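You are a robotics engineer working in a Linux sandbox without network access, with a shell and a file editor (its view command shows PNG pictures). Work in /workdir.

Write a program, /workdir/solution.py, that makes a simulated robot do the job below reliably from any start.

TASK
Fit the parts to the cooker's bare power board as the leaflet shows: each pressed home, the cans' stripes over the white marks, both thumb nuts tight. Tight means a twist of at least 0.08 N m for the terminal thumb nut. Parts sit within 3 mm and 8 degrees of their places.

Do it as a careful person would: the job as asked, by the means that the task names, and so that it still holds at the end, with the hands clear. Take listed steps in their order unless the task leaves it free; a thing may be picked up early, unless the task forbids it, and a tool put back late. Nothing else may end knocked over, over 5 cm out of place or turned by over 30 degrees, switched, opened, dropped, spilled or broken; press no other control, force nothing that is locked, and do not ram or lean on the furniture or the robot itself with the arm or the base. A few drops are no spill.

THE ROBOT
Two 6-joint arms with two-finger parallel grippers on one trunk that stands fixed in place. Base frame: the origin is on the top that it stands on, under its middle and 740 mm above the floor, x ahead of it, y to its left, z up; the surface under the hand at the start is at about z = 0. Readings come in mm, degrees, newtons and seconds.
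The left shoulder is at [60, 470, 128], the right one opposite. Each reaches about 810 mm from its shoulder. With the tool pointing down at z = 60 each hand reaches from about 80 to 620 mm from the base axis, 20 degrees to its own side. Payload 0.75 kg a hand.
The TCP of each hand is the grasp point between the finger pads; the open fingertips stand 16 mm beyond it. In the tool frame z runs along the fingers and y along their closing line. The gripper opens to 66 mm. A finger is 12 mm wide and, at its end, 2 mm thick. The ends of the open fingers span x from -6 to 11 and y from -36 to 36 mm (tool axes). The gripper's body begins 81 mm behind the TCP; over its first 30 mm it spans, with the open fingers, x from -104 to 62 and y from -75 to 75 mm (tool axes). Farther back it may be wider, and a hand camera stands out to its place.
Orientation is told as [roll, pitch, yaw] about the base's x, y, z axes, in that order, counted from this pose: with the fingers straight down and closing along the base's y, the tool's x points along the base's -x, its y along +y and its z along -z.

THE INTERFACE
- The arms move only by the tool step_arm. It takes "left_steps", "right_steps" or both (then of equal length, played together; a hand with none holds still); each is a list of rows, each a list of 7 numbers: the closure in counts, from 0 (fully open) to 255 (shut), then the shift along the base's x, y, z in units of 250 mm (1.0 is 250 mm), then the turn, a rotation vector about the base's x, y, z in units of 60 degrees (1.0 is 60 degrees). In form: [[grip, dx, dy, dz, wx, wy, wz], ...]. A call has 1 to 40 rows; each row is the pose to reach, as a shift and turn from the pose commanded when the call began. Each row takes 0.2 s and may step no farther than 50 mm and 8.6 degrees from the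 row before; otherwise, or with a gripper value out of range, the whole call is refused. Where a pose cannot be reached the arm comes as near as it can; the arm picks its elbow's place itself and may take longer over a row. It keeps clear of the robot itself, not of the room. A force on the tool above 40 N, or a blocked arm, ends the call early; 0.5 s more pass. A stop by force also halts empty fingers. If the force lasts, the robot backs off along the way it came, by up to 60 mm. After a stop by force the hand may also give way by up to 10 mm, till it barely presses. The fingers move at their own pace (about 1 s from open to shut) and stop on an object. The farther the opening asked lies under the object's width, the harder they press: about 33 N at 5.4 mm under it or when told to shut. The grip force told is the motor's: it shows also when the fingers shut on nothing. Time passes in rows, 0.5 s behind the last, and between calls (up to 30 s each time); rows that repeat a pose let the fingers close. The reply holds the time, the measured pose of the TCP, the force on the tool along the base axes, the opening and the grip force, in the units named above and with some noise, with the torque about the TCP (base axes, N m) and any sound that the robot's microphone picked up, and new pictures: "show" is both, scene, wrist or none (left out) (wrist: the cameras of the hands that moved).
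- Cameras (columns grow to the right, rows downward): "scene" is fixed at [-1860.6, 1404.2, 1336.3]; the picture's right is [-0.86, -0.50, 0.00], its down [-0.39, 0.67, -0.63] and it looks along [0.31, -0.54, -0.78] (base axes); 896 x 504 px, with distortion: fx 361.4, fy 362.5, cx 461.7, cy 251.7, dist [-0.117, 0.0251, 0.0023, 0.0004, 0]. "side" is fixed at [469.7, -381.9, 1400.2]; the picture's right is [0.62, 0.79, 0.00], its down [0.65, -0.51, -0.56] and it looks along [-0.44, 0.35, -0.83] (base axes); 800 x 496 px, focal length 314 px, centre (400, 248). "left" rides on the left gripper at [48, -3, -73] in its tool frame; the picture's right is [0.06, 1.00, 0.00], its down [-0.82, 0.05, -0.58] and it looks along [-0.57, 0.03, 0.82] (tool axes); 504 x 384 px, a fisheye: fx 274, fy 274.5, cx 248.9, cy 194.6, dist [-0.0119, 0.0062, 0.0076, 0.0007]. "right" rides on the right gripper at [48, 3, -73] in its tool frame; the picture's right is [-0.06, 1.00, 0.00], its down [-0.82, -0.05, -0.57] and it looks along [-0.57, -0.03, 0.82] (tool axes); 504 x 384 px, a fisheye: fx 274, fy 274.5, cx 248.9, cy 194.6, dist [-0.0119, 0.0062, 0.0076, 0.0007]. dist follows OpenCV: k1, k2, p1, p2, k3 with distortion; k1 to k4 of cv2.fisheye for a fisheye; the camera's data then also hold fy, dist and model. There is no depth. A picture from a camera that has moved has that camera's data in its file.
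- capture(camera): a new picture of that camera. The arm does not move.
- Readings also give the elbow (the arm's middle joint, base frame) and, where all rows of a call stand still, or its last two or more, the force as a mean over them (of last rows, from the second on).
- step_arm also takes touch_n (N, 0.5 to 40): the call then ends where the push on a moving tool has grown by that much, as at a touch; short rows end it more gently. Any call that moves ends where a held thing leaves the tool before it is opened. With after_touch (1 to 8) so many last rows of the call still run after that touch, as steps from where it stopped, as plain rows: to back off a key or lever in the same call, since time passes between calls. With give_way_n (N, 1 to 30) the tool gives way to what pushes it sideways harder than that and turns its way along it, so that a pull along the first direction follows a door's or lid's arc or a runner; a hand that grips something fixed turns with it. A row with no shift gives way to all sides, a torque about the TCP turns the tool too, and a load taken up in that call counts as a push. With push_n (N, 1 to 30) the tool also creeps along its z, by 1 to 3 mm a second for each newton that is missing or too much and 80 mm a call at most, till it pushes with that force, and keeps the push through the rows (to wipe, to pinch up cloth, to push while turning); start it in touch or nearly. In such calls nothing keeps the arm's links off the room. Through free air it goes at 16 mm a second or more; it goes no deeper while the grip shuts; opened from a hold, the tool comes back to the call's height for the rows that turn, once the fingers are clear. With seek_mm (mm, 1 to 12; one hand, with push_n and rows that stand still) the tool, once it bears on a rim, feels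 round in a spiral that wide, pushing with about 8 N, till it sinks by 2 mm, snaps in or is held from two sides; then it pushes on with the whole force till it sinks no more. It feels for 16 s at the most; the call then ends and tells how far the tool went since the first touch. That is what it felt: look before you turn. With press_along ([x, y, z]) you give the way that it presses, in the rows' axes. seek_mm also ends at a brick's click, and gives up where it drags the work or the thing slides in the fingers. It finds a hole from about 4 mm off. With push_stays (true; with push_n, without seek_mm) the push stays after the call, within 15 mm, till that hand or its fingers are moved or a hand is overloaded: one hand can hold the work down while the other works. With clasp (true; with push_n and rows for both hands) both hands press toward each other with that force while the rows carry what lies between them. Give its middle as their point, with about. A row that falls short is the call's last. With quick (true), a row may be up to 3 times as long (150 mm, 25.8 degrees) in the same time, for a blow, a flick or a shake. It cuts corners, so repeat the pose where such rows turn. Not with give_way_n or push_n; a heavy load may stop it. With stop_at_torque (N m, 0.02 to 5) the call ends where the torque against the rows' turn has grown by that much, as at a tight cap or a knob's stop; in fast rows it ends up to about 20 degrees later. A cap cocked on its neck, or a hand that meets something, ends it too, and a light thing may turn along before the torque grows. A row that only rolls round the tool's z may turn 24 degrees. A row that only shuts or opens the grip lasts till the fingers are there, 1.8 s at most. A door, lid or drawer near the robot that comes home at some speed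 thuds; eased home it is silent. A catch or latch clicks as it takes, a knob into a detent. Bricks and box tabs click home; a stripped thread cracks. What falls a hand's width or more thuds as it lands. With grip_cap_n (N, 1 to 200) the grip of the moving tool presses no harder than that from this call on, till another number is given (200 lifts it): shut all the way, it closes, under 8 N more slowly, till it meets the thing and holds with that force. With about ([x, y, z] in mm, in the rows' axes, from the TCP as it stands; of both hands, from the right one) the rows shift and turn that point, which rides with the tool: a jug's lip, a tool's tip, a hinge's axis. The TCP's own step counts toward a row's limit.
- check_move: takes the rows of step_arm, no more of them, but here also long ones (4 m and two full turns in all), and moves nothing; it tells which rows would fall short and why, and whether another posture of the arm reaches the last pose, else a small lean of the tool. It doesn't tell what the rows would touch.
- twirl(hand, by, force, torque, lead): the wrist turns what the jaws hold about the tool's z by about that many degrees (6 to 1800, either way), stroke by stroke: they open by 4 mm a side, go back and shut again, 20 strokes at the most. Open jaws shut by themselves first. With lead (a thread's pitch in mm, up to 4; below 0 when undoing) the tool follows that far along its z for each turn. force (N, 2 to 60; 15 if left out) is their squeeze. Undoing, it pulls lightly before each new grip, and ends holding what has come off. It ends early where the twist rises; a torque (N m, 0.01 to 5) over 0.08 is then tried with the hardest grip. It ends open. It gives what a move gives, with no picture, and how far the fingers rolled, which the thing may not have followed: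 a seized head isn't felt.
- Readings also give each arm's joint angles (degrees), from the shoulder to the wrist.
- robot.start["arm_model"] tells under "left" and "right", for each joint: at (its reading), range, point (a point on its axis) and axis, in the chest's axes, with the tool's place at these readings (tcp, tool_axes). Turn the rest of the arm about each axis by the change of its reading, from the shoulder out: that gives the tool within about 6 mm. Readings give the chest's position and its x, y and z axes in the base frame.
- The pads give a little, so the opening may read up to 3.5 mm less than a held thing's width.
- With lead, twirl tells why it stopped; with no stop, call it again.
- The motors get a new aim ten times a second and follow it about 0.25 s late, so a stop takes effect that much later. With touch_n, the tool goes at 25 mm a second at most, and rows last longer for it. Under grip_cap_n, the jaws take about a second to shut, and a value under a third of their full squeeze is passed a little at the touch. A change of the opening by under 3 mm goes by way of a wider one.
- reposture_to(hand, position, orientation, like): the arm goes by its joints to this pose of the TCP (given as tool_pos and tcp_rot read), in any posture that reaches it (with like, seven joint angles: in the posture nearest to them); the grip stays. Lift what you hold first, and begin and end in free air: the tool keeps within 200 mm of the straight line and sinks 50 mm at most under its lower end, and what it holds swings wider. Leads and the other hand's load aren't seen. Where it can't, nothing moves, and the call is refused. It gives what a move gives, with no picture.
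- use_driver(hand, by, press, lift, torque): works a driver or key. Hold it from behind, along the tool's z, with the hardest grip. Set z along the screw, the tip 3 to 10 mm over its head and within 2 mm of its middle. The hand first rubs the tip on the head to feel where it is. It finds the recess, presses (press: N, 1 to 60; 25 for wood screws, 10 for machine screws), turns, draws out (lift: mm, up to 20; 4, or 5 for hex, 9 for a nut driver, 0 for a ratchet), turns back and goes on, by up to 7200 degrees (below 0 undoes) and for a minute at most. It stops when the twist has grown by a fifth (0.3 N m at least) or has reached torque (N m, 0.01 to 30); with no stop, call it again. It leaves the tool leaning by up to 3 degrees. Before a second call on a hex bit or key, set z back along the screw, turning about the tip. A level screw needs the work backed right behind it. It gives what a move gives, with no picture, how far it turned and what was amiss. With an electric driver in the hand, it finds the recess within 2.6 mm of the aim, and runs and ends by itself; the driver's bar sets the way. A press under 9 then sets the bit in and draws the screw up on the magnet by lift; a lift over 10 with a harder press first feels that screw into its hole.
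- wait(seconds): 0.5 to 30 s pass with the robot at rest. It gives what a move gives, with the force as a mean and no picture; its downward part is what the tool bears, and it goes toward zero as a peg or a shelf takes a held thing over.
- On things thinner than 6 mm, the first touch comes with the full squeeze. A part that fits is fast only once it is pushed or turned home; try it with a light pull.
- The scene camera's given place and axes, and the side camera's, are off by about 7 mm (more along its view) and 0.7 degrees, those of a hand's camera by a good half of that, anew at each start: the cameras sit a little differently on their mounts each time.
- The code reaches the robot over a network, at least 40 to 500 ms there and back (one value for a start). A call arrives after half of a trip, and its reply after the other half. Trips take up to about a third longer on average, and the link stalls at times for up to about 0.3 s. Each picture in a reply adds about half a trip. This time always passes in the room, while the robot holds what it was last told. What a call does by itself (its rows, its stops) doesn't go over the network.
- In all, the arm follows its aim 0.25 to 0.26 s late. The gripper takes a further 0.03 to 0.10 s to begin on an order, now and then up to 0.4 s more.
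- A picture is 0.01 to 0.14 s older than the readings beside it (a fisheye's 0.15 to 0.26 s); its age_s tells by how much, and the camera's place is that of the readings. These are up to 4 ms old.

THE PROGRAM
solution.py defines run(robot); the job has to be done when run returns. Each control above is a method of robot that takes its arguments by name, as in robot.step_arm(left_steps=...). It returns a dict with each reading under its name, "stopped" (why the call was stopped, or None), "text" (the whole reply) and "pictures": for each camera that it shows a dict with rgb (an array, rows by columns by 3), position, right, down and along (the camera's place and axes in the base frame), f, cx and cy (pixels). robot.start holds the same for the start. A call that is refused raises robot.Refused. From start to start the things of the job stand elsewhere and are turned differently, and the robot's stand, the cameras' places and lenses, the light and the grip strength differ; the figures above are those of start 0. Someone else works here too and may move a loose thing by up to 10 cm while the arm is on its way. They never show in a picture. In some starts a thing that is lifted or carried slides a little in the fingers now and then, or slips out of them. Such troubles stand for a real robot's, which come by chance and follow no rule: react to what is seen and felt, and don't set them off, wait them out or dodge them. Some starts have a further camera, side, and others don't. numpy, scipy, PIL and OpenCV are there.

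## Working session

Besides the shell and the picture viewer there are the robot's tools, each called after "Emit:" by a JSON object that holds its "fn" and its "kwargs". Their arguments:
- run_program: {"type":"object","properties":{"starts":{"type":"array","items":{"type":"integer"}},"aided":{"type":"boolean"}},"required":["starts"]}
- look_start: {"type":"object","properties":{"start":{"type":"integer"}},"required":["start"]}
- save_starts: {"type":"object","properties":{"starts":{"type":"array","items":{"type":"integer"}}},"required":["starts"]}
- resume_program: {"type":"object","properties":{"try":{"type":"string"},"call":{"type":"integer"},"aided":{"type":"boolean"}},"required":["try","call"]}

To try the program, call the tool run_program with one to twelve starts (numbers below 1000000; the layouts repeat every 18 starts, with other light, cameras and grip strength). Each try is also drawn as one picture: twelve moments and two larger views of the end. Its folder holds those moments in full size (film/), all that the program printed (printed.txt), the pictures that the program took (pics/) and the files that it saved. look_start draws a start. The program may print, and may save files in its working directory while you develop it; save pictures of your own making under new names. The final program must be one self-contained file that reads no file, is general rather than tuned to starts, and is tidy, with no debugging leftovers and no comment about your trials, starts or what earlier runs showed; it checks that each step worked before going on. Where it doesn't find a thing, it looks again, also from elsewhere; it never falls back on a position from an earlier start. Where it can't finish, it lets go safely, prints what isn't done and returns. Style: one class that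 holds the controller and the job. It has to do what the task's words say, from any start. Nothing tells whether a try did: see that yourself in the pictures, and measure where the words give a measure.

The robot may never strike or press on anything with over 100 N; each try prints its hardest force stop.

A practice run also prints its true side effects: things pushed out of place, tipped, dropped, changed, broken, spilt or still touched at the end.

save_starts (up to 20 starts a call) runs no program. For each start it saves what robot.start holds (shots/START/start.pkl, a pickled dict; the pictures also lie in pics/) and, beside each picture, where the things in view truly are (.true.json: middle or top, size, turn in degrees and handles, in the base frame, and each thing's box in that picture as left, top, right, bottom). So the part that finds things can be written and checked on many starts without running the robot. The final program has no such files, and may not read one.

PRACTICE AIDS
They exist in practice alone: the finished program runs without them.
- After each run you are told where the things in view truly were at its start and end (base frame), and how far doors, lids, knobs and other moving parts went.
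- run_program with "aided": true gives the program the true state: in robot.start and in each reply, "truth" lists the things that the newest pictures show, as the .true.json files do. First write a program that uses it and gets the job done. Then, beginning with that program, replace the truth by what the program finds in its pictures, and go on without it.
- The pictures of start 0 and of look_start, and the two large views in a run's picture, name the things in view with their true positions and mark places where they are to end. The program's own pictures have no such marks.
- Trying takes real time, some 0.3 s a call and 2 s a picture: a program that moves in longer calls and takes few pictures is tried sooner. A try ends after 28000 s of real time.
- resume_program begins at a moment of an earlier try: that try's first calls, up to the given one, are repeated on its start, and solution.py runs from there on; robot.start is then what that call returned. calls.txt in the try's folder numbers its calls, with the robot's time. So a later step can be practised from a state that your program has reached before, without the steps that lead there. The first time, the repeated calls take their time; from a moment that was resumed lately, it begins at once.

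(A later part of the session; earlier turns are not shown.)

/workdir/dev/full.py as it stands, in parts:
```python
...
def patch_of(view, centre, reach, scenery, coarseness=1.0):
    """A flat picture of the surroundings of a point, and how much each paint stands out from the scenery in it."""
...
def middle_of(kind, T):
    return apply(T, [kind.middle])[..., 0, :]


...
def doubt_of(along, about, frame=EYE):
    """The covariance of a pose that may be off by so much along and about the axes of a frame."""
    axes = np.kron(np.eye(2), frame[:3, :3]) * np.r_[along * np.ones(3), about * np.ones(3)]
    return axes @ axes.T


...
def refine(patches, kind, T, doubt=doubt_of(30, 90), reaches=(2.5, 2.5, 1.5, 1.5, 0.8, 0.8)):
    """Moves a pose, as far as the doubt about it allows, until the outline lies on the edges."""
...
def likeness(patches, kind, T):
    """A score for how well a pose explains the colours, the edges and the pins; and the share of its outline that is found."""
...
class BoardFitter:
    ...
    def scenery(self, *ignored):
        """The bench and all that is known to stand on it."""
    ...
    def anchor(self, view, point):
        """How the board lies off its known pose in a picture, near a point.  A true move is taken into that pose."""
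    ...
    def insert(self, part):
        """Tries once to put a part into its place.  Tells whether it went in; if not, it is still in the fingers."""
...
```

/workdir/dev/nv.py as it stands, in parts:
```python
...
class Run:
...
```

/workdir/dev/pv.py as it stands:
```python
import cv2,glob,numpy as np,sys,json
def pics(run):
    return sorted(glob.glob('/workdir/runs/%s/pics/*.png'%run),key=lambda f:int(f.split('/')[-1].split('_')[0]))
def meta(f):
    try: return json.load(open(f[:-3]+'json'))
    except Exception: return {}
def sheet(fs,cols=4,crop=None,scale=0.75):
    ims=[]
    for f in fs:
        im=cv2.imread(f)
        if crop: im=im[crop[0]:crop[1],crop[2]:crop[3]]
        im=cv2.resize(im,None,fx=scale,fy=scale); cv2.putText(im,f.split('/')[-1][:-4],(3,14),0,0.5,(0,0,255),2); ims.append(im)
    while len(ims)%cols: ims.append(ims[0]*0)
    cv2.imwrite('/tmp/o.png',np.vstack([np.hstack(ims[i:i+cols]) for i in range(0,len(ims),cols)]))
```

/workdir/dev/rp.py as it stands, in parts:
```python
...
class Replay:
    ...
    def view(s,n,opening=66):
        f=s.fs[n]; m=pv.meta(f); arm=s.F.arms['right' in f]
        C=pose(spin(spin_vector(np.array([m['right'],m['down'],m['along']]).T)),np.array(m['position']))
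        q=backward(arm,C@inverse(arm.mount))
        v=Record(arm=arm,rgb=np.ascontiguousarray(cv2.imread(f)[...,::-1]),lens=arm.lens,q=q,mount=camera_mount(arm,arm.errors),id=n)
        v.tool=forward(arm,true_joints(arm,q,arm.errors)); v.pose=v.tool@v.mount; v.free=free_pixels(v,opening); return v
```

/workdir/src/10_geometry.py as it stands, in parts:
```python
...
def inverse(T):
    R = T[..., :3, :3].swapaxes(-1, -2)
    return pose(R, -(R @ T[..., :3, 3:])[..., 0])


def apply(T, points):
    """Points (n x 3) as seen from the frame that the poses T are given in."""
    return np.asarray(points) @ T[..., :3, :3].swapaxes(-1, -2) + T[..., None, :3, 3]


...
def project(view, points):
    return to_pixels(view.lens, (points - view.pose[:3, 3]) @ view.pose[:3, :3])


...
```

View /tmp/o.png

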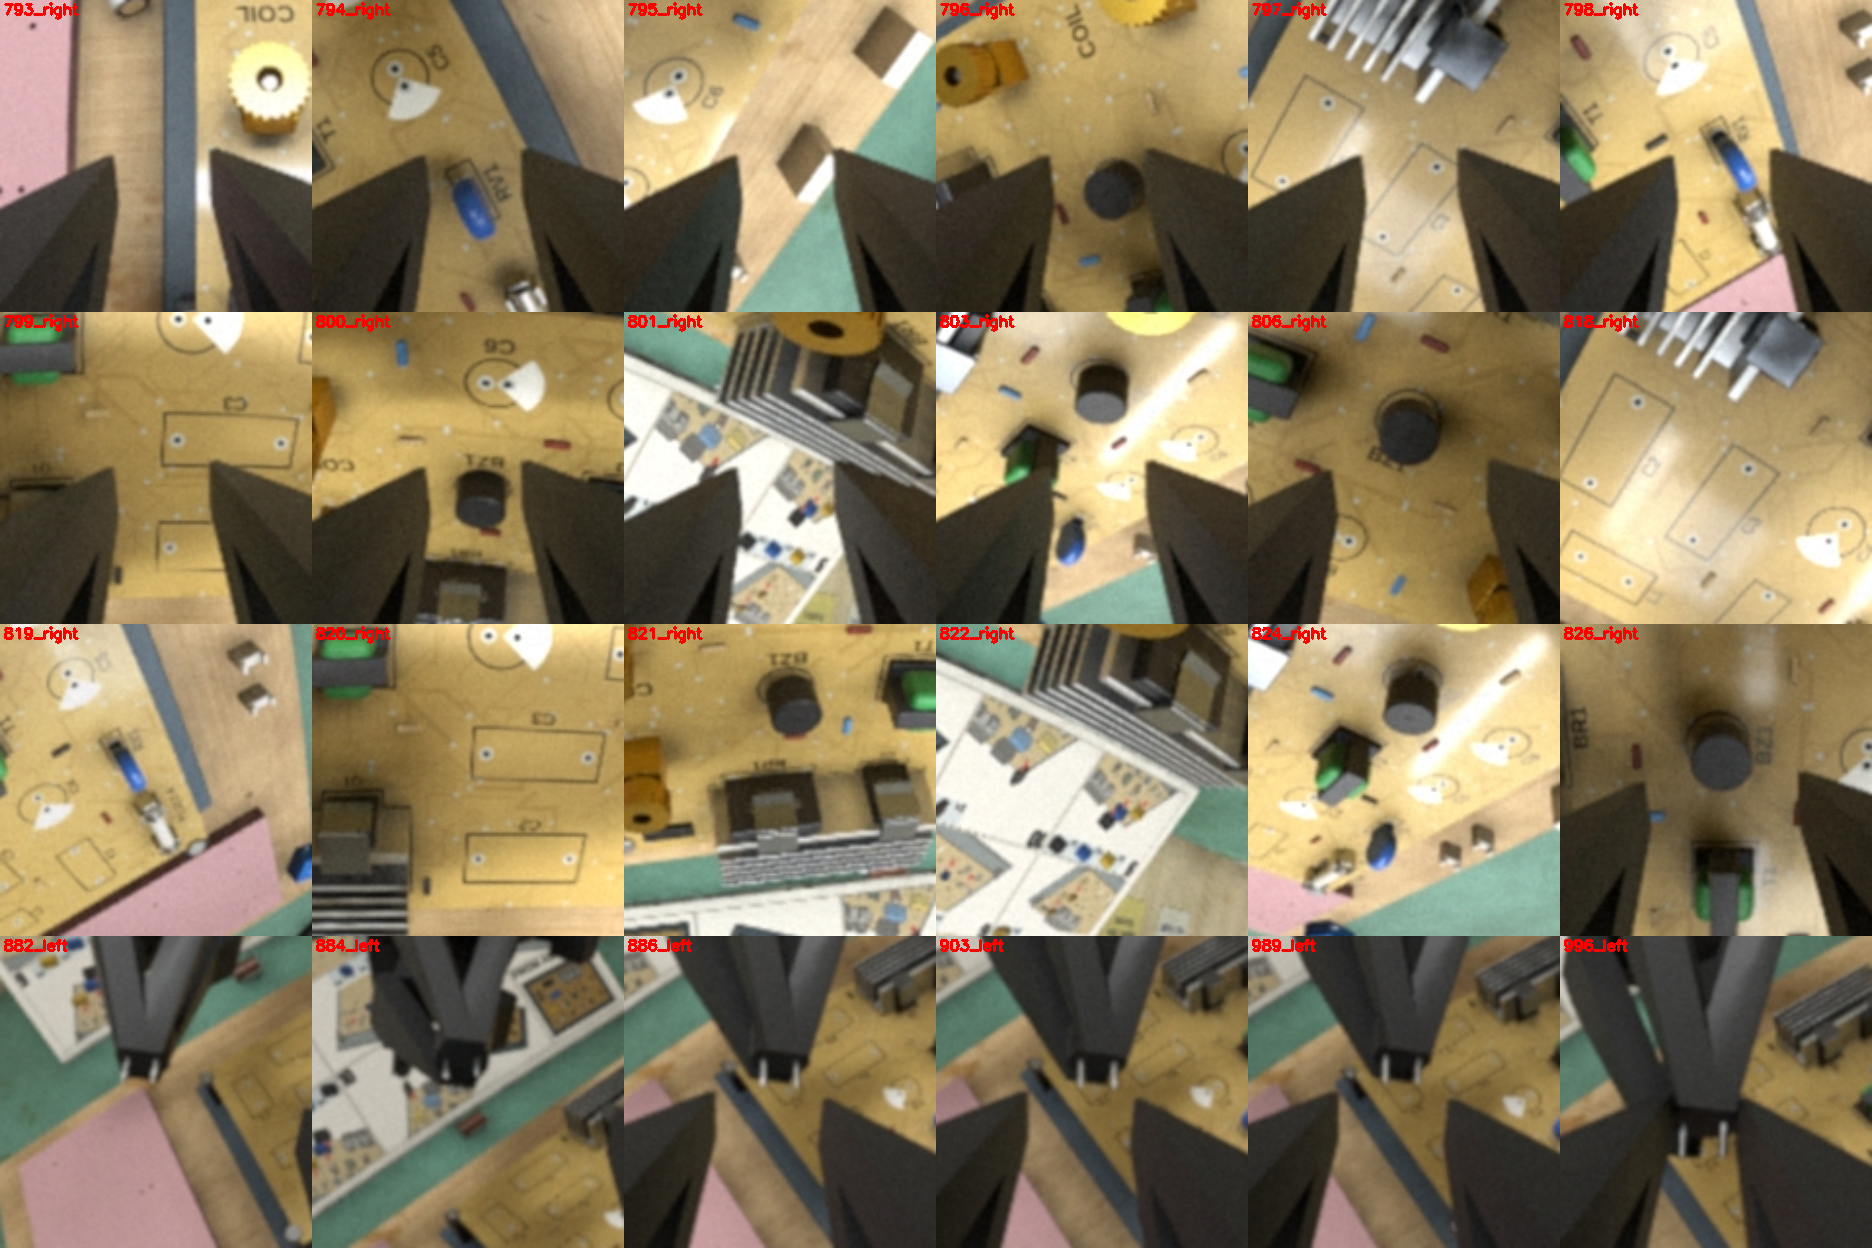

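```bash
cd /workdir/dev; cat rp.py; sed -n 765,830p ../runs/036_start126/calls.txt | awk '{printf "%s:%s:%s ", $1,$2,$4} END {print ""}'; grep -h "sits" ../runs/032_start*/log.txt 2>/dev/null | grep -i buzz | cut -c1-220; ls ../runs/032_start101 | head; ls ../runs/036_start114/pics | grep png | sort -n | awk -F_ '$1>=700 && $1<=1060' | tr '\n' ' '
```

```text
from nv import *
import pv, json
class Replay:
    def __init__(s, run, start):
        s.name='%03d_start%d'%(run,start); s.F=F=BoardFitter(Record(start=pickle.load(open('/workdir/shots/%d/start.pkl'%start,'rb'))))
        s.fs={int(f.split('/')[-1].split('_')[0]):f for f in pv.pics(s.name) if '/000_' not in f}
        ns=list(s.fs); L=[n for n in ns[:12] if 'left' in s.fs[n]]; R=ns[len(L):len(L)+12]
        for n in L+R: F.sight_board(s.view(n))
        F.ink=learn_ink(F.sightings); views=[s.view(n) for n in ns[len(L)+12:len(L)+28]]; F.plank=F.board
        around = grid((340, 170), 10).reshape(-1, 3)
        around = apply(F.plank, around[(abs(around[:, :2]) > (320, 155)).any(1)])
        for arm in F.arms:
            seen = np.vstack([sample(np.dstack([view.rgb, view.free]), project(view, around)) for view in views if view.arm is arm])
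            arm.gain = np.median(seen[seen[:, 3] > 0, :3], 0) / MAT_COLOUR; arm.palette = palette(arm.gain)
        F.leaflet = find_leaflet(views, F.plank)
    def view(s,n,opening=66):
        f=s.fs[n]; m=pv.meta(f); arm=s.F.arms['right' in f]
        C=pose(spin(spin_vector(np.array([m['right'],m['down'],m['along']]).T)),np.array(m['position']))
        q=backward(arm,C@inverse(arm.mount))
        v=Record(arm=arm,rgb=np.ascontiguousarray(cv2.imread(f)[...,::-1]),lens=arm.lens,q=q,mount=camera_mount(arm,arm.errors),id=n)
        v.tool=forward(arm,true_joints(arm,q,arm.errors)); v.pose=v.tool@v.mount; v.free=free_pixels(v,opening); return v
765:2132.4:step_arm 766:2133.9:step_arm 767:2135.8:step_arm 768:2138.6:step_arm 769:2141.2:step_arm 770:2143.3:step_arm 771:2146.0:step_arm 772:2148.8:step_arm 773:2151.4:step_arm 774:2154.2:step_arm 775:2156.7:step_arm 776:2159.2:step_arm 777:2161.4:step_arm 778:2163.7:step_arm 779:2166.2:step_arm 780:2168.7:step_arm 781:2171.4:step_arm 782:2174.1:step_arm 783:2176.8:step_arm 784:2179.5:step_arm 785:2181.8:step_arm 786:2184.5:step_arm 787:2187.2:step_arm 788:2189.9:step_arm 789:2192.6:step_arm 790:2195.1:step_arm 791:2197.6:step_arm 792:2199.9:step_arm 793:2202.2:step_arm 794:2204.7:step_arm 795:2207.2:step_arm 796:2209.8:step_arm 797:2212.6:step_arm 798:2214.9:step_arm 799:2216.8:step_arm 800:2222.0:step_arm 801:2223.5:step_arm 802:2227.2:step_arm 803:2228.9:step_arm 804:2232.2:step_arm 805:2234.7:step_arm 806:2241.8:step_arm 807:2245.2:step_arm 808:2246.3:step_arm 809:2250.4:step_arm 810:2252.8:step_arm 811:2255.1:step_arm 812:2262.5:step_arm 813:2264.7:step_arm 814:2265.8:step_arm 815:2269.6:step_arm 816:2272.4:step_arm 817:2274.8:step_arm 818:2277.3:step_arm 819:2281.0:step_arm 820:2283.5:step_arm 821:2286.1:step_arm 822:2288.2:step_arm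 823:2289.9:step_arm 824:2291.6:step_arm 825:2297.5:step_arm 826:2299.2:step_arm 827:2302.1:step_arm 828:2306.7:step_arm 829:2310.4:step_arm 830:2315.6:step_arm 
calls.txt
film
film.png
log.pkl
log.txt
pics
printed.txt
solution.py
707_right.png 708_right.png 709_right.png 710_right.png 711_right.png 712_right.png 713_right.png 714_right.png 715_right.png 716_right.png 718_right.png 730_right.png 731_right.png 732_right.png 733_right.png 734_right.png 735_right.png 738_right.png 776_right.png 781_left.png 782_left.png 783_left.png 789_left.png 790_left.png 791_left.png 793_left.png 805_left.png 806_left.png 807_left.png 809_left.png 821_left.png 822_left.png 823_left.png 825_left.png 838_left.png 839_left.png 840_left.png 842_left.png 853_left.png 854_left.png 855_left.png 857_left.png 863_left.png 868_right.png 869_right.png 870_right.png 872_right.png 879_right.png 881_right.png 885_right.png 892_right.png 896_right.png 900_right.png 909_right.png 910_right.png 923_left.png 924_left.png 925_left.png 927_left.png 936_left.png 939_right.png 940_right.png 941_right.png 943_right.png 954_right.png 956_right.png 961_right.png 969_right.png 970_right.png 971_right.png 972_right.png 973_right.png 975_right.png 982_right.png 986_left.png 987_left.png 988_left.png 990_left.png 999_left.png 1001_left.png 1007_left.png 1017_right.png 1018_right.png 1019_right.png 1020_right.png 1021_right.png 1023_right.png 1029_right.png 1032_left.png 1033_left.png 1034_left.png 1036_left.png 1043_left.png 1045_left.png 1049_left.png 1057_left.png 1058_left.png 
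```

```bash
cd /workdir/src; sed -n 1,60p 50_control.py; grep -n "def close_views" -A32 50_control.py; grep -n "def anchor" -A25 50_control.py; grep -n "TRIALS" *.py | head -3
```

```text
# ------------------------------------------------------------------- the job

ERROR_SPREAD = np.r_[[2.0] * 6, [4.0] * 3, [0.3] * 3, 0.03, 0.03, 0.15, 0.15]
DROOP = np.array([0, 0.17, 0.085, 0.5, 0.3, 0])
COMPLIANCE = np.array([0.2, 0.19, 0.12, 0.8, 0.8, 0.8])
FRICTION = np.array([0.12, 0.42, 0.38, 0.15, 0.13, 0.18])
# Turns of the first three joints that take the hand up, or away from the trunk.
LIFTS = [-np.r_[lift, 0, 0, 0] for lift in ((0, 0, 0), (0, 4, 0), (0, 10, 0), (0, 2, 14), (8, 8, 0), (0, 20, 0), (0, 12, 22), (0, 32, 0))]
# A nut's pitch, the twist that counts as tight, the turn of one stroke, and where the nut lies between the pads.
PITCH, TWIST, STROKE, NUT_GRIP = 0.8, 0.10, 168, np.array([2.5, 0, 12])
# How pins that miss their holes are tried next: shifted along the line of sight, shifted across it, or turned.
TRIALS = [(0, 0, 0), (0, 0, 0), (0, 0, 0), (1.8, 0, 0), (-1.8, 0, 0), (0, 1.8, 0), (0, -1.8, 0), (0, 0, 14), (0, 0, -14),
          (0, 0, 0), (0, 0, 28), (0, 0, -28), (3.5, 0, 0), (-3.5, 0, 0)]
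SHOULDER, ROLL = np.eye(6)[[1, 5]]


def true_joints(arm, q, errors):
    """Where the joints are when they read q: offsets, and sag under the arm's weight."""
    return q + errors[:6] + weight_torques(arm, q) * np.r_[0, errors[12:], 0]


def friction(arm, q):
    """How far each joint trails its command; the shoulder the farther, the more it bears."""
    return FRICTION * (1 + 0.19 * SHOULDER * abs(weight_torques(arm, q)))


def raised(arm, q, height):
    """The posture q with the fingers so much higher, by a turn of the shoulder alone."""
    return q + SHOULDER * height / jacobian(arm, q, apply(forward(arm, q), [PAD])[0])[Z, 1]


def steered(arm, q, points, targets):
    """The posture q changed so that points of the tool meet their targets, by the joints that follow best."""
    for _ in range(3):
        spots = apply(forward(arm, q), points)
        J = np.vstack([jacobian(arm, q, spot)[:3] for spot in spots]) * (1, 1, 0, 0, 1, 1)
        q = q + np.linalg.solve(J.T @ J + 0.02 * np.eye(6), J.T @ (targets - spots).ravel())
    return q


def camera_mount(arm, errors):
    return pose(spin(errors[9:12]) @ arm.mount[:3, :3], arm.mount[:3, 3] + errors[6:9])


class BoardFitter:
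    """Controls the two arms and fits the parts with them."""

    def __init__(self, robot):
        self.robot = robot
        self.reply = robot.start
        self.arms = [self.new_arm('left', 1), self.new_arm('right', -1)]
        self.board = self.ink = self.plank = self.leaflet = None
        self.parts = [Record(kind=kind, place=shift(*place, kind.seat), bounds=(kind.low, kind.high), pose=None, holder=None,
                             share=None, sure=False, slid=False, stuck=False, pressed=False, fast=False, fitted=False,
                             failures=[], misses=0, refits=0)
                      for kind in KINDS.values() for place in kind.places]
        self.sightings = []
        self.sounds, self.stopped = '', None

    def new_arm(self, name, side):
398:    def close_views(self, arm, target, radius, ignore=None, azimuths=(-60, 180, 60), slant=30):
399-        """Pictures of a spot from several sides."""
400-        self.park(self.other(arm))
401-        heading, blocks = bearing(target - arm.shoulder), self.obstacles(arm)
402-        if any(part.pose is None for part in self.parts):
403-            blocks.append(block(np.eye(4), (0, -600, 0), (600, 600, 38)))
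404-        pitch, lean, roll = np.array(list(product((40, 25, 10, -5, -20, -35, -50), (-25, 0, 25), (-60, 0, 60)))).T
405-        R = turn(Z, heading) @ turn(Y, pitch) @ turn(X, lean) @ turn(Z, roll) @ DOWN
406-        framings = [(16, 0)] + [(10, -28), (10, 28), (28, 0)] * bool(radius < 30)
407-        tools = np.vstack([self.viewpoints(arm, R, target, distance + 1.3 * radius, *framing)
408-                           for framing in framings for distance in (100, 130, 180)])
409-        q = backward(arm, tools)
410-        q, tools = q[within_limits(q, 3)], tools[within_limits(q, 3)]
411-        room = clearance(tools, self.shape(arm), blocks)
412-        good = room > 12
413-        q, room, sight = q[good], room[good], apply(tools[good], [arm.mount[:3, 3]])[:, 0] - target
414-        ray = target + unit(sight)[:, None] * np.arange(radius + 4, 100, 5)[:, None]
415-        hidden = np.maximum(10 - distances(ray, self.obstacles(arm, ignore)).min(1), 0)
416-        views = []
417-        for azimuth in azimuths if good.any() else ():
418-            wanted = (turn(Z, heading + azimuth) @ turn(Y, slant))[:, Z]
419-            cost = (60 * norm(unit(sight) - wanted) + norm(sight) / 6 + 2 * hidden + np.maximum(22 - room, 0)
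420-                    + abs(q - self.joints(arm)).max(1) / 12)
421-            if self.travel(arm, q[cost.argmin()], show='wrist'):
422-                views.append(self.view(arm))
423-        for view in views if self.on_board(shift(*target)) else ():
424-            view.pose = inverse(self.anchor(view, target)) @ view.pose
425-        return views
426-
359:    def anchor(self, view, point):
360-        """How the board lies off its known pose in a picture, near a point.  A true move is taken into that pose."""
361-        focus = np.r_[point[:2], self.board[Z, 3] + BOARD_Z]
362-        hidden = board_blocks(self.board)[2:] + [block(self.whereabouts(part), *part.bounds) for part in self.parts
363-                                                 if part.holder or self.on_board(part.pose)]
364-        board, match, area = align_board(view, self.board, self.ink, hidden, focus)
365-        for reach, swing in ((30, 8), (110, 30)):
366-            if match < 0.6 and area > 3000:
367-                guess = board_guesses(view, self.board, reach, swing, (1,), self.ink, hidden)[0]
368-                board, match, seen = align_board(view, guess, self.ink, hidden, focus)
369-                match *= seen > 1500
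370-        moved = board @ inverse(self.board) if match >= 0.6 else np.eye(4)
371-        way, yaw = apply(moved, [focus])[0] - focus, bearing(moved[:, X])
372-        moved = pose(turn(Z, yaw), focus + way) @ shift(*-focus)
373-        self.note('anchor', match=match, area=int(area), way=way, yaw=yaw)
374-        if norm(way[:2]) < 3 and abs(yaw) < 1:
375-            return moved
376-        for part in self.parts:
377-            if self.on_board(part.pose):
378-                part.pose = shift(z=-way[Z]) @ moved @ part.pose
379-        self.board = shift(z=-way[Z]) @ moved @ self.board
380-        return shift(z=way[Z])
381-
382-    def on_board(self, T):
383-        return T is not None and (abs((inverse(self.board) @ T)[:2, 3]) < PRINT_HALF).all()
384-
50_control.py:12:TRIALS = [(0, 0, 0), (0, 0, 0), (0, 0, 0), (1.8, 0, 0), (-1.8, 0, 0), (0, 1.8, 0), (0, -1.8, 0), (0, 0, 14), (0, 0, -14),
60_handling.py:260:        trials = [(x, y, yaw) for x, y, yaw in TRIALS if not yaw or kind.round and kind.pins
```

```bash
cd /workdir/dev; cat nv.py | head -40; cat > /tmp/bz.py <<'E'
import sys; sys.path.insert(0,'/workdir/dev')
from rp import *
st=int(sys.argv[1]); groups=eval(sys.argv[2])
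r=Replay(36,st); F=r.F
i=[p.kind.name for p in F.parts].index('buzzer')
for p in F.parts[:i+1]: p.pose=F.board@p.place
part=F.parts[i]; kind=part.kind
ims=[]
for g in groups:
    views=[r.view(n,20) for n in g]
    for v in views: v.pose=inverse(F.anchor(v,middle_of(kind,part.pose)))@v.pose
    place=F.board@part.place
    patches=[patch_of(v,middle_of(kind,place),kind.radius+22,F.scenery(part)) for v in views]
    T=refine(patches,kind,place,doubt_of(1.5,(2,2,2)))
    T2=refine(patches,kind,T,doubt_of(3,(8,8,2)))
    print(st,g,((middle_of(kind,T)-middle_of(kind,place))@place[:3,:3]).round(2),np.round(likeness(patches,kind,T),2),((middle_of(kind,T2)-middle_of(kind,place))@place[:3,:3]).round(2),(place[:3,:3].T@T2[:3,2]).round(2),np.round(likeness(patches,kind,T2),2))
    for v in views:
        c=project(v,middle_of(kind,place)[None])[0]; x,y=int(c[0])-35,int(c[1])-35
        im=cv2.copyMakeBorder(v.rgb[...,::-1],100,100,100,100,0)[y+100:y+170,x+100:x+170]; im=cv2.resize(im,None,fx=4,fy=4,interpolation=cv2.INTER_CUBIC)
        a=np.radians(np.arange(0,360,15))
        for z in (0,10):
            for u in project(v,apply(place,np.c_[7*np.cos(a),7*np.sin(a),a*0+z])): cv2.circle(im,(int((u[0]-x+.5)*4),int((u[1]-y+.5)*4)),1,(0,255,0),-1)
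        cv2.putText(im,str(v.id),(3,14),0,0.5,(0,0,255),2); ims.append(im)
ims=ims[:14]
while len(ims)%7: ims.append(ims[0]*0)
cv2.imwrite('/tmp/b%d.png'%st,np.vstack([np.hstack(ims[i:i+7]) for i in range(0,len(ims),7)]))
E
(timeout 200 python3 /tmp/bz.py 126 "[(793,794,795,796),(797,798,799,800,801,803),(818,819,820,821,822,824),(793,794)]" &
timeout 200 python3 /tmp/bz.py 114 "[(707,708,709,710),(711,712,713,714,715,716),(730,731,732,733,734,735),(707,708),(909,910)]"; wait); python3 -c "
import cv2,numpy as np
cv2.imwrite('/tmp/o.png',np.vstack([cv2.imread('/tmp/b126.png'),cv2.imread('/tmp/b114.png')]))"; grep -h -i "sits" ../runs/032_start*/log.txt | grep -i "buzz" | cut -c1-200
```

```text
import os,sys; os.environ['OPENBLAS_NUM_THREADS']='1'
exec(compile(open('/workdir/dev/full.py').read(),'/workdir/dev/full.py','exec')); exec(compile(open('/workdir/dev/dbg.py').read(),'/workdir/dev/dbg.py','exec'))
import glob
RAW=False
class Run:
    def __init__(s,name):
        a,b=name.split(':'); s.dir=glob.glob(f'/workdir/runs/{int(a):03d}*_start{b}')[0]; f=open(s.dir+'/log.pkl','rb'); s.N={}; s.V={}; s.C=[None]; s.f=f; s.name=name
        while 1:
            at=f.tell()
            try: k,t,x=pickle.load(f)
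            except Exception: break
            if k=='start': s.F=BoardFitter(Record(start=x))
            if k=='prep': s.F.__dict__.update(x)
            if k=='survey': s.survey=x
            if k=='note': s.N[x.nn]=x
            if k=='view': s.V[x['id']]=at
            if k=='call': s.C.append(x)
    def view(s,i):
        s.f.seek(s.V[i]); v=Record(**pickle.load(s.f)[2]); v.free=np.unpackbits(v.free).reshape(384,504); v.arm=s.F.arms[v.arm=='right']; return v
    def at(s,nn):
        n=s.N[nn]; Dbg.restore(s.F,n.state); s.F.reply=n.state['reply']; return n,s.F.parts[n.part],[s.view(i) for i in n.views]
def tile(v,kind,Ts,size=220,reach=None,label=''):
    c=middle_of(kind,Ts[0]); r=reach or kind.radius*1.15+7; eye=v.pose[:3,3]; z=unit(c-eye); x=unit(np.cross(v.pose[:3,1],z)); A=np.c_[x,np.cross(z,x),z]; res=2*r/(size-1)
    im=sample(np.ascontiguousarray(v.rgb[...,::-1]),project(v,apply(pose(A,c),grid((r,r),res)))); im=np.uint8(255*(im/255.)**.75)
    for T,col in zip(Ts,((0,0,255),(255,255,0),(0,255,0))):
        if T is None or RAW: continue
        P=(apply(T,kind.outline.points[strokes_seen(Record(eye=eye),kind,T)])-eye)@A
        for u in (P[:,:2]/P[:,2:]*norm(c-eye)+r)/res: cv2.circle(im,np.int32(u*16).tolist(),10,col,-1,16,4)
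    cv2.putText(im,label,(2,12),0,.4,(255,255,255),1); return im
def sheet(ims,cols,name='/tmp/o.png'):
    ims=list(ims); ims+=[ims[0]*0]*(-len(ims)%cols); cv2.imwrite(name,np.vstack([np.hstack(ims[i:i+cols]) for i in range(0,len(ims),cols)]))
if __name__=='__main__':
    ims=[]; reach=None; size=220
    for a in sys.argv[1:]:
        if ':' in a: R=Run(a)
        elif a[0]=='r' and a!='raw': reach=float(a[1:]) or None
        elif a=='raw': RAW=True
        elif a=='fit': RAW=False
        elif a[0]=='s': size=int(a[1:])
        else:
114 (707, 708, 709, 710) [-0.7  1.1 -0. ] [52.8  0.8] [-0.6  1.2 -0.1] [-0.1 -0.1  1. ] [53.6  0.8]
114 (711, 712, 713, 714, 715, 716) [-0.7  1.2 -0.2] [50.6  0.8] [-0.6  1.2 -0.2] [-0.1 -0.1  1. ] [51.4  0.8]
114 (730, 731, 732, 733, 734, 735) [-0.9  1.4 -1.4] [9.7 0.4] [-1.1  1.6 -2.7] [-0.1 -0.1  1. ] [8.9 0.4]
114 (707, 708) [-0.7  1.1  0.1] [60.3  0.8] [-0.7  1.2 -0. ] [-0.1 -0.   1. ] [61.1  0.8]
114 (909, 910) [ 0.7  0.1 -0. ] [35.8  0.9] [ 0.7  0.1 -0.1] [-0.1 -0.   1. ] [37.2  0.9]
126 (793, 794, 795, 796) [ 0.1 -1.2 -0.2] [37.8  0.8] [ 0.1 -1.2 -0.2] [-0.1  0.   1. ] [38.3  0.8]
126 (797, 798, 799, 800, 801, 803) [ 0.2 -1.1 -0.6] [43.   0.8] [ 0.2 -1.1 -0.6] [-0.1 -0.   1. ] [43.6  0.8]
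126 (818, 819, 820, 821, 822, 824) [-0.8 -1.   2.6] [40.   0.8] [-0.7 -1.   2.6] [-0.1 -0.   1. ] [40.3  0.8]
126 (793, 794) [ 0.1 -1.1 -0.1] [34.2  0.9] [ 0.1 -1.1 -0.2] [-0.1  0.   1. ] [34.7  0.9]
```

View /tmp/o.png

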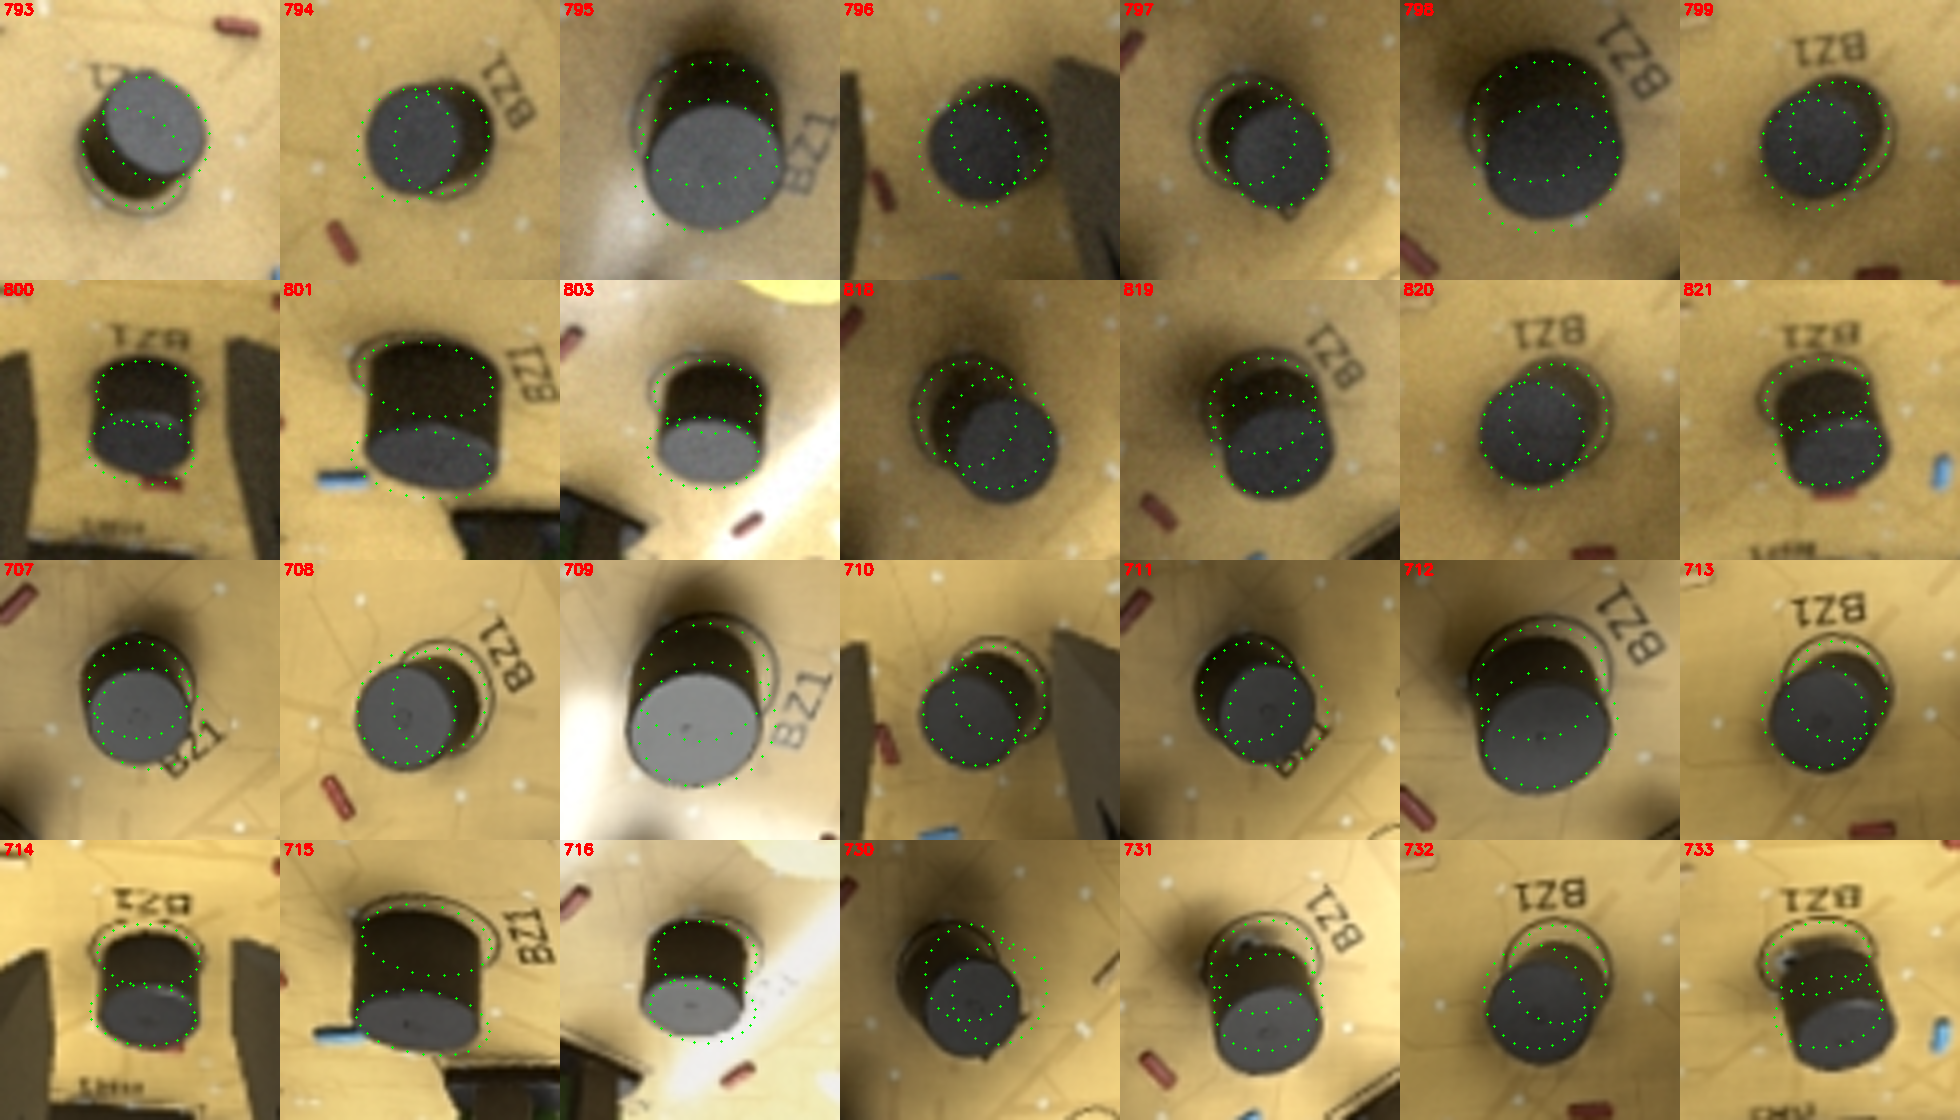

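```bash
cd /workdir/dev; cat > /tmp/pl.py <<'E'
import sys; sys.path.insert(0,'/workdir/dev')
from nv import *
import collections
out=collections.defaultdict(list)
for st in (101,103,104,105,106,108,109,110,111,113,117):
    R=Run('32:%d'%st)
    for nn,n in R.N.items():
        d=n.__dict__
        ch=d.get('figures',{}).get('chain') if 'figures' in d else None
        if st==101 and nn==5: print(list(d))
        if ch is not None: out[R.F.parts[n.part].kind.name].append((len(ch.arms),round(float(ch.cost))))
for k,v in out.items(): print(k,v)
E
timeout 100 python3 /tmp/pl.py; grep -h "chain" ../runs/032_start*/log.txt | grep -i buzz | cut -c1-170 | head -50; grep -n "PIN\b.*=\|^PAD\|^TIP\|PAD, \|FINGER =" -A1 ../src/2*.py | head -20
```

```text
../src/20_kit.py:4:PIN, FOAM_X = 7.0, (-207.5, 207.5)
../src/20_kit.py-5-POSTS, POST_Z, STUD_Z = [(87, 8), (87, -44)], 56.0, 64.0
--
../src/20_kit.py:81:def kind_of(name, places, solids, grips, pins=(), either_way=True, ribs=(), seat=BOARD_Z, rests=(), entry=PIN, faint=False):
../src/20_kit.py-82-    """A kind of part.  Its first solid has its most telling paint; rests are the spots on the plank that are made for it."""
--
../src/20_kit.py:93:                  middle=(low + high) / 2, radius=norm(high - low) / 2, low=low - (0, 0, PIN * bool(pins)), high=high,
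../src/20_kit.py-94-                  outline=outline_of(solids, wires, norm(high - low) / 16), skins=skins, points=points)
--
../src/25_hand.py:4:FINGER = np.array([(16, -1.5, 8.5, 0, 1.5), (11, -4, 10, 0, 4), (5, -7, 11.5, 0.5, 7.5), (-2, -10.5, 13, 1, 11),
../src/25_hand.py-5-                   (-10, -14, 16, 2, 15), (-20, -18, 19, 3, 20), (-32, -22, 23, 4, 24), (-45, -27, 30, 5, 26),
--
../src/25_hand.py:7:PAD, TIP = np.array([(3.5, 0, 12.5), (3.5, 0, 16)])
../src/25_hand.py-8-# The hand's body as boxes, each from its lowest to its highest corner.
```

```bash
cd /workdir/dev; grep -n -i -B1 -A45 "chain.*buzzer" ../runs/032_start104/log.txt | cut -c1-200 | head -80; cat e8.py 2>/dev/null | head -60; ls
```

```text
def run(robot):
    F = again(robot, 32); F.cap = 450
    for part in F.parts[5:7]: F.fit(part)
    print('NOT FITTED', [p.kind.name for p in F.parts[5:7] if not p.fitted])
L
M
S
__pycache__
build.py
crops.py
dbg.py
dims.py
e0.py
e1.py
e2.py
e3.py
e4.py
e5.py
e6.py
e7.py
e8.py
e_.py
ed.py
fake.py
fin.py
fit.sh
fitk.py
fm.py
fo.py
fr.py
full.py
ld.py
lint.py
m1.py
mk107.py
mk_scene.py
mock.py
mont.py
mos.py
ms.sh
nut.py
nv.py
ov.py
p.py
p1.py
p1.txt
p2.txt
pe.py
plot.py
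pp.py
ps.py
pv.py
q.py
q1.py
q2.py
q3.py
q4.py
r_fit.py
rk.sh
rp.py
scenes.pkl
sfm.py
show.py
sm.py
snd.py
sur.sh
t1.py
t2.py
t3.py
t_a.py
t_cal.py
t_cal2.py
t_cal3.py
t_cal4.py
t_cal5.py
t_clip.py
t_desc.py
t_feel.py
t_fit.py
t_foam.py
t_fr.py
t_fr2.py
t_none.py
t_path.py
t_plan.py
t_sur.py
t_tip.py
t_tip2.py
t_tr.py
t_yaw.py
t_yaw2.py
t_yaw3.py
th.py
tm.py
tt.py
xk.py
xv.py
z.py
```

```bash
cd /workdir/dev; grep -n -i -A48 "buzzer" ../runs/032_start104/log.txt | cut -c1-190 | tail -52; cat e_.py | head -70; sed -n 1,12p ../src/25_hand.py; grep -n "def twisted_pose" -A22 ../src/35_parts.py
```

```text
1418-n384 #802 push  force=22 off=[0.5 1.2 -1.1] sounds= F=[1.9 3.9 17.7]
1419-  #803 1962s r secure/press_home/press/push [215.6, -68.3, 65.3] [-4.8, 1.2, 33.9] F [2.3, 3.7, 1.0] op 0.0 25.3  
1420-  #804 1964s r secure/press_home/slide [216.3, -69.0, 102.0] [-4.9, 0.9, 33.3] F [0.3, 6.7, 2.9] op 0.0 25.3  
1421:n385 #804 pressed home  name=buzzer height=-1.05 sounds=snap
1422-n386 #804 ==== blue can  t=1964 real=3397
1423-  #805 1967s r look_at/close_views/travel [426.2, -108.7, 38.1] [-2.4, 2.4, 109.0] F [7.6, 8.2, -0.8] op 0.0 26.1 quick=True 
1424-  view 225 right blue can
1425-  #806 1970s r look_at/close_views/travel [354.1, -114.6, 56.7] [23.2, -16.9, 51.8] F [4.4, 3.4, -0.3] op 0.0 26.0 quick=True 
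1426-  view 226 right blue can
1427-  #807 1973s r look_at/close_views/travel [417.8, -98.0, 67.9] [-0.8, -3.4, -11.3] F [0.8, 0.2, -0.1] op 0.0 26.6 quick=True 
1428-  view 227 right blue can
1429-n387 #807 again d[-0.3 0.1 0.1] r[0.6 -0.4 -0.4] score=129.04 share=0.78
1430-n388 #807 misfit  beside=233.75 above=-34.27 turned=99.41
1431-n389 #807 chain RL 11.1 (w12 t105 p[0.0 0.0 3.5]) (w12 t0 p[0.0 0.0 16.5]) picktilt 14 
1432-  #808 1976s r pick/close_on/set_opening [417.9, -97.9, 68.0] [-0.8, -3.4, -11.3] F [1.3, 1.7, -0.3] op 25.9 0.0  
1433-  #809 1979s r close_on/go/travel [372.1, -141.8, 76.2] [-3.5, 15.0, 159.1] F [9.5, 10.3, -1.5] op 25.9 0.1 quick=True 
1434-  #810 1982s r close_on/go/travel [361.0, -153.3, 51.2] [5.6, 14.5, -174.3] F [0.2, -1.9, -0.2] op 25.9 0.0 quick=True 
1435-  view 228 right blue can
1436-n390 #810 pregrasp d[0.3 -0.1 0.2] r[0.2 0.2 0.0] share=0.83 opening=26.50
1437-  #811 1984s r pick/close_on/creep [366.4, -151.9, 31.2] [5.7, 14.5, -174.1] F [0.8, 0.8, -1.5] op 25.9 0.1  
1438-  #812 1987s r pick/close_on/creep [370.2, -152.4, 17.8] [5.5, 14.3, -174.0] F [1.7, 3.1, -0.3] op 25.9 0.1 touch_n=25 
1439-  #813 1988s r pick/close_on/creep/settle [370.3, -153.3, 17.1] [5.8, 14.3, -174.1] F [2.0, 2.9, 0.5] op 25.9 0.0  
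1440-  #814 1990s r pick/close_on/creep/settle [369.5, -151.4, 17.6] [5.6, 14.4, -174.0] F [4.4, 5.8, -0.2] op 25.9 0.0  
1441-  #815 1991s r pick/close_on/creep/settle [369.7, -151.7, 17.5] [5.6, 14.3, -173.9] F [-1.5, -0.2, -0.8] op 25.9 0.1  
1442-  #816 1993s r pick/close_on/take/set_opening [370.0, -152.2, 17.6] [5.7, 14.4, -173.8] F [3.4, 2.7, 0.5] op 11.0 32.8  
1443-n391 #816 take  off=[0.5 -0.5 -0.4] opening=11.00 width=12.50
1444-  #817 1995s r pick/lift/slide [369.6, -152.6, 31.7] [5.9, 14.1, -174.0] F [0.1, -0.4, -7.4] op 11.0 33.2  
1445-  #818 1997s r pick/lift/slide [369.2, -152.5, 61.9] [5.7, 14.1, -174.4] F [0.7, 2.8, 0.1] op 11.0 33.8  
1446-  view 229 right blue can
1447-n392 #818 feel d[-0.0 -0.0 -0.2] r[-0.4 1.0 2.5] best=0 score=89.77 share=0.84
1448-n393 #818 chain RL 10.6 (w12 t106 p[-0.2 -0.3 4.1]) (w12 t0 p[0.0 0.0 16.5]) 
1449-  #819 2001s r examine/<genexpr>/travel [273.7, -114.6, 125.8] [30.0, 0.1, 17.1] F [9.2, 9.1, 0.1] op 11.0 33.1 quick=True 
1450-  #820 2004s r examine/<genexpr>/travel [253.4, -96.7, 200.6] [-5.1, 53.8, -84.9] F [2.0, 0.6, 0.4] op 11.0 33.1 quick=True 
1451-  #821 2005s l hand_over/examine/set_opening [328.1, 416.1, 209.1] [-1.3, 1.2, -17.6] F [0.0, 0.2, 0.3] op 59.6 0.1  
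1452-  #822 2008s l examine/look_from/travel [251.9, -24.7, 245.6] [-44.0, 38.7, 41.4] F [-1.1, 0.4, 0.7] op 59.6 0.1 quick=True 
1453-  view 230 left blue can
1454-  #823 2011s l examine/look_from/travel [279.7, -38.1, 261.8] [-5.5, 38.1, 40.4] F [4.4, -6.1, 5.4] op 59.6 0.1 quick=True 
1455-  view 231 left blue can
1456-  #824 2013s l examine/look_from/travel [277.5, -19.3, 236.0] [-54.6, 57.6, 13.4] F [5.1, -5.1, -0.7] op 59.6 0.0 quick=True 
1457-  view 232 left blue can
1458-n394 #824 examine d[-0.4 -2.1 0.1] r[0.9 -2.1 0.0] sure=True slid=False sc=[33.3 64.4]
1459-  #825 2017s l hand_over/close_on/set_opening [277.4, -19.2, 236.3] [-54.7, 57.6, 13.3] F [2.2, -3.1, -0.4] op 18.0 0.0  
1460-  #826 2020s l close_on/go/travel [267.2, -31.9, 242.0] [-30.5, 36.8, 42.9] F [-2.6, 5.4, -4.0] op 18.0 0.0 quick=True 
1461-  view 233 left blue can
1462-n395 #826 pregrasp d[0.3 0.1 -0.1] r[0.0 -0.2 -0.1] share=0.75 opening=18.50
1463-  #827 2022s l hand_over/close_on/creep [264.3, -51.3, 228.7] [-30.9, 36.7, 43.1] F [1.1, -2.7, 0.9] op 18.0 0.1  
1464-  #828 2024s l hand_over/close_on/creep/settle [264.0, -51.0, 228.5] [-30.9, 36.7, 42.9] F [2.1, -4.5, 1.1] op 18.0 0.0  
1465-  #829 2026s l hand_over/close_on/creep/settle [264.1, -49.5, 225.2] [-30.5, 36.7, 43.0] F [-0.9, 0.0, -2.5] op 18.0 0.1  
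1466-  #830 2027s l hand_over/close_on/creep/settle [264.6, -49.5, 225.7] [-30.6, 36.6, 42.9] F [-1.0, 2.2, -3.9] op 18.0 0.0  
1467-  #831 2029s l hand_over/close_on/creep/settle [265.0, -51.7, 231.3] [-31.5, 36.6, 42.5] F [2.1, -2.9, 2.9] op 18.0 0.2  
1468-  #832 2030s l hand_over/close_on/creep/settle [265.0, -51.6, 230.9] [-31.4, 36.6, 42.5] F [1.3, -4.0, 2.8] op 18.0 0.2  
1469-  #833 2032s l hand_over/close_on/creep/settle [263.3, -50.4, 227.2] [-30.6, 36.6, 42.9] F [-4.1, 3.8, -3.5] op 18.0 0.0  
from ed import *
redef('60','''    def tighten(self, part):
        """Screws down a nut that sits on its stud, stroke by stroke, until three strokes in a row meet the twist asked for."""
        arm, stops = self.nearer_arm(part.pose[:3, 3]), 0

        def about_stud(moved=np.eye(4)):
            spot = apply(moved @ self.board @ part.place, [(0, 0, 4.2)])[0]
            yaws = bearing(spot - arm.shoulder) + np.linspace(84, -84, 12)
            return backward(arm, pose(turn(Z, yaws) @ DOWN, spot) @ shift(-2.5, 0, -TIP[Z]))
        self.park(self.other(arm))
        self.set_opening(arm, 28)
        self.go(arm, shift(z=24) @ forward(arm, about_stud()[0]))
        stroke = about_stud(self.anchor(self.view(arm), part.pose[:3, 3]))
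        self.creep(arm, forward(arm, stroke[0]), 0.4)
        for _ in range(22):
            gripped = self.set_opening(arm, 0, grip_cap_n=28 if stops else 20) > 12
            self.move(arm, stroke[1:], rest=False, swing=5.2 if stops else 8, stop_at_torque=TWIST)
            stops = stops + 1 if gripped and 'torque' in str(self.stopped) else 0
            self.note('stroke', q5=self.joints(arm)[5], off=apply(inverse(self.tool(arm)) @ forward(arm, stroke[0]), [(2.5, 0, 12)])[0] - (0, 0, 12), op=self.read(arm, 'opening'), tz=self.read(arm, 'ft_torque')[Z], stops=stops)
            self.set_opening(arm, 28, grip_cap_n=200)
            if stops == 3 or not gripped:
                break
            self.move(arm, stroke[:1], swing=20, quick=True)
            self.settle(arm, stroke[0])
        self.withdraw(arm, 28)
        part.fast = stops == 3
''')
rep('50','TWIST, NUT_X = 0.12, 2.5\n','TWIST = 0.13\n')
rep('70','''            # A round part that has only one pin in its hole stands a little to one side.
            askew = kind.round and kind.pins and abs((middle_of(kind, T) - place[:3, 3]) @ place[:3, Y]) > 0.6 + 0.15 * part.refits
            if not askew:
''','''            # A round part that has only one pin in its hole stands a little to one side; a nut that is not home stands high.
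            off = (middle_of(kind, T) - middle_of(kind, place)) @ place[:3, :3]
            amiss = off[Z] > 0.6 + part.refits if kind.name == 'nut' else kind.round and kind.pins and abs(off[Y]) > 0.6 + 0.15 * part.refits
            if not amiss:
''',
'''not backwards and (askew or turned < 8):
            part.pressed, part.refits = True, part.refits + bool(askew)
            return not askew
''','''not backwards and (amiss or turned < 8):
            part.pressed, part.refits = kind.name != 'nut', part.refits + bool(amiss)
            return not amiss
''')
redef('70','''    def secure(self, part):
        """Presses on a fitted part and on those around it, until all that has popped out meanwhile has snapped in again."""
        latched = [other for other in self.parts if other.fitted and other.kind.name != 'nut']
        bare = [a for i, a in enumerate(latched) if all(norm((a.place - b.place)[:2, 3]) > 5 for b in latched[i + 1:])]
        suspects = sorted(bare, key=lambda other: norm((other.place - part.place)[:2, 3]))[:4] * 2
        while self.sounds.count('snap') - self.sounds.count('pop') < (part.kind.name != 'nut'):
            if not suspects:
                print(f'A part near the {part.kind.name} was heard to come loose and may not be home.')
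                break
            self.press_home(suspects.pop(0))
''')
rep('55','''        found = share > RECOGNISED - 0.1 * (score > 150) and score > (4 if kind.faint else 13) and self.count_at(kind, part.pose) == 1
''','''        stands_out = score > (4 if kind.faint else 13) or share > RECOGNISED + 0.05 and self.in_place(part)
        found = stands_out and share > RECOGNISED - 0.1 * (score > 150) and self.count_at(kind, part.pose) == 1
''','''        raise RuntimeError(f'the {part.kind.name} was not found')''','''        part.pose = last
        raise RuntimeError(f'the {part.kind.name} was not found')''')
# ------------------------------------------------- the hand and its obstacles

# Cross-sections of a finger in the tool's frame: z, x from and to, and y from and to, counted from its pad.
FINGER = np.array([(16, -1.5, 8.5, 0, 1.5), (11, -4, 10, 0, 4), (5, -7, 11.5, 0.5, 7.5), (-2, -10.5, 13, 1, 11),
                   (-10, -14, 16, 2, 15), (-20, -18, 19, 3, 20), (-32, -22, 23, 4, 24), (-45, -27, 30, 5, 26),
                   (-58, -25, 25, 5, 26), (-75, -24, 24, 3, 28)])
PAD, TIP = np.array([(3.5, 0, 12.5), (3.5, 0, 16)])
# The hand's body as boxes, each from its lowest to its highest corner.
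HAND_BODY = [((-38, -75, -115), (35, 75, -78)), ((-104, -28, -160), (-38, 28, -90)),
             ((32, -18, -100), (62, 18, -66)), ((-35, -35, -230), (35, 35, -115))]
FAR = 30.0

260:def twisted_pose(patches, kind, T):
261-    """A round part's pose, turned about its axis as fits best."""
262-    yaws = np.arange(-45, 46, 9)
263-    fits = [refine(patches, kind, start, doubt_of(0.3, (0.5, 0.5, 8), T)) for start in T @ pose(turn(Z, yaws))]
264-    return fits[np.argmax([likeness(patches, kind, fit)[0] for fit in fits] - abs(yaws) / 30)]
265-
266-
267-def shifted_pose(patches, kind, T, ways, doubt):
268-    """The pose that fits best among those that are turned about as T and lie near it, shifted in one of some ways."""
269-    fits = [refine(patches, kind, shift(*way) @ T, doubt) for way in ways.reshape(-1, 3)]
270-    return max(fits, key=lambda fit: likeness(patches, kind, fit)[0] - gap(kind, fit, T)[0])
271-
272-
273-def plan_view(views, points, scenery):
274-    """For each paint, how much it stands out at some points in the views, the steep views counting most."""
275-    total, weights = np.zeros((len(PAINTS),) + points.shape[:-1], np.float32), 0.02
276-    for view in views:
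277-        centre = on_level(view, view.lens.centre * (1, 0.8), BOARD_Z + 5)
278-        patch = patch_of(view, centre, 1.2 * norm(centre - view.pose[:3, 3]), scenery, 2)
279-        sight = unit(points - patch.eye)
280-        ahead = sight @ patch.axes[:, Z] > 0.4
281-        pixels = np.where(ahead[..., None], on_patch(patch, points), 0)
282-        weight = sample(patch.free, pixels) * sight[..., Z] ** 6
```

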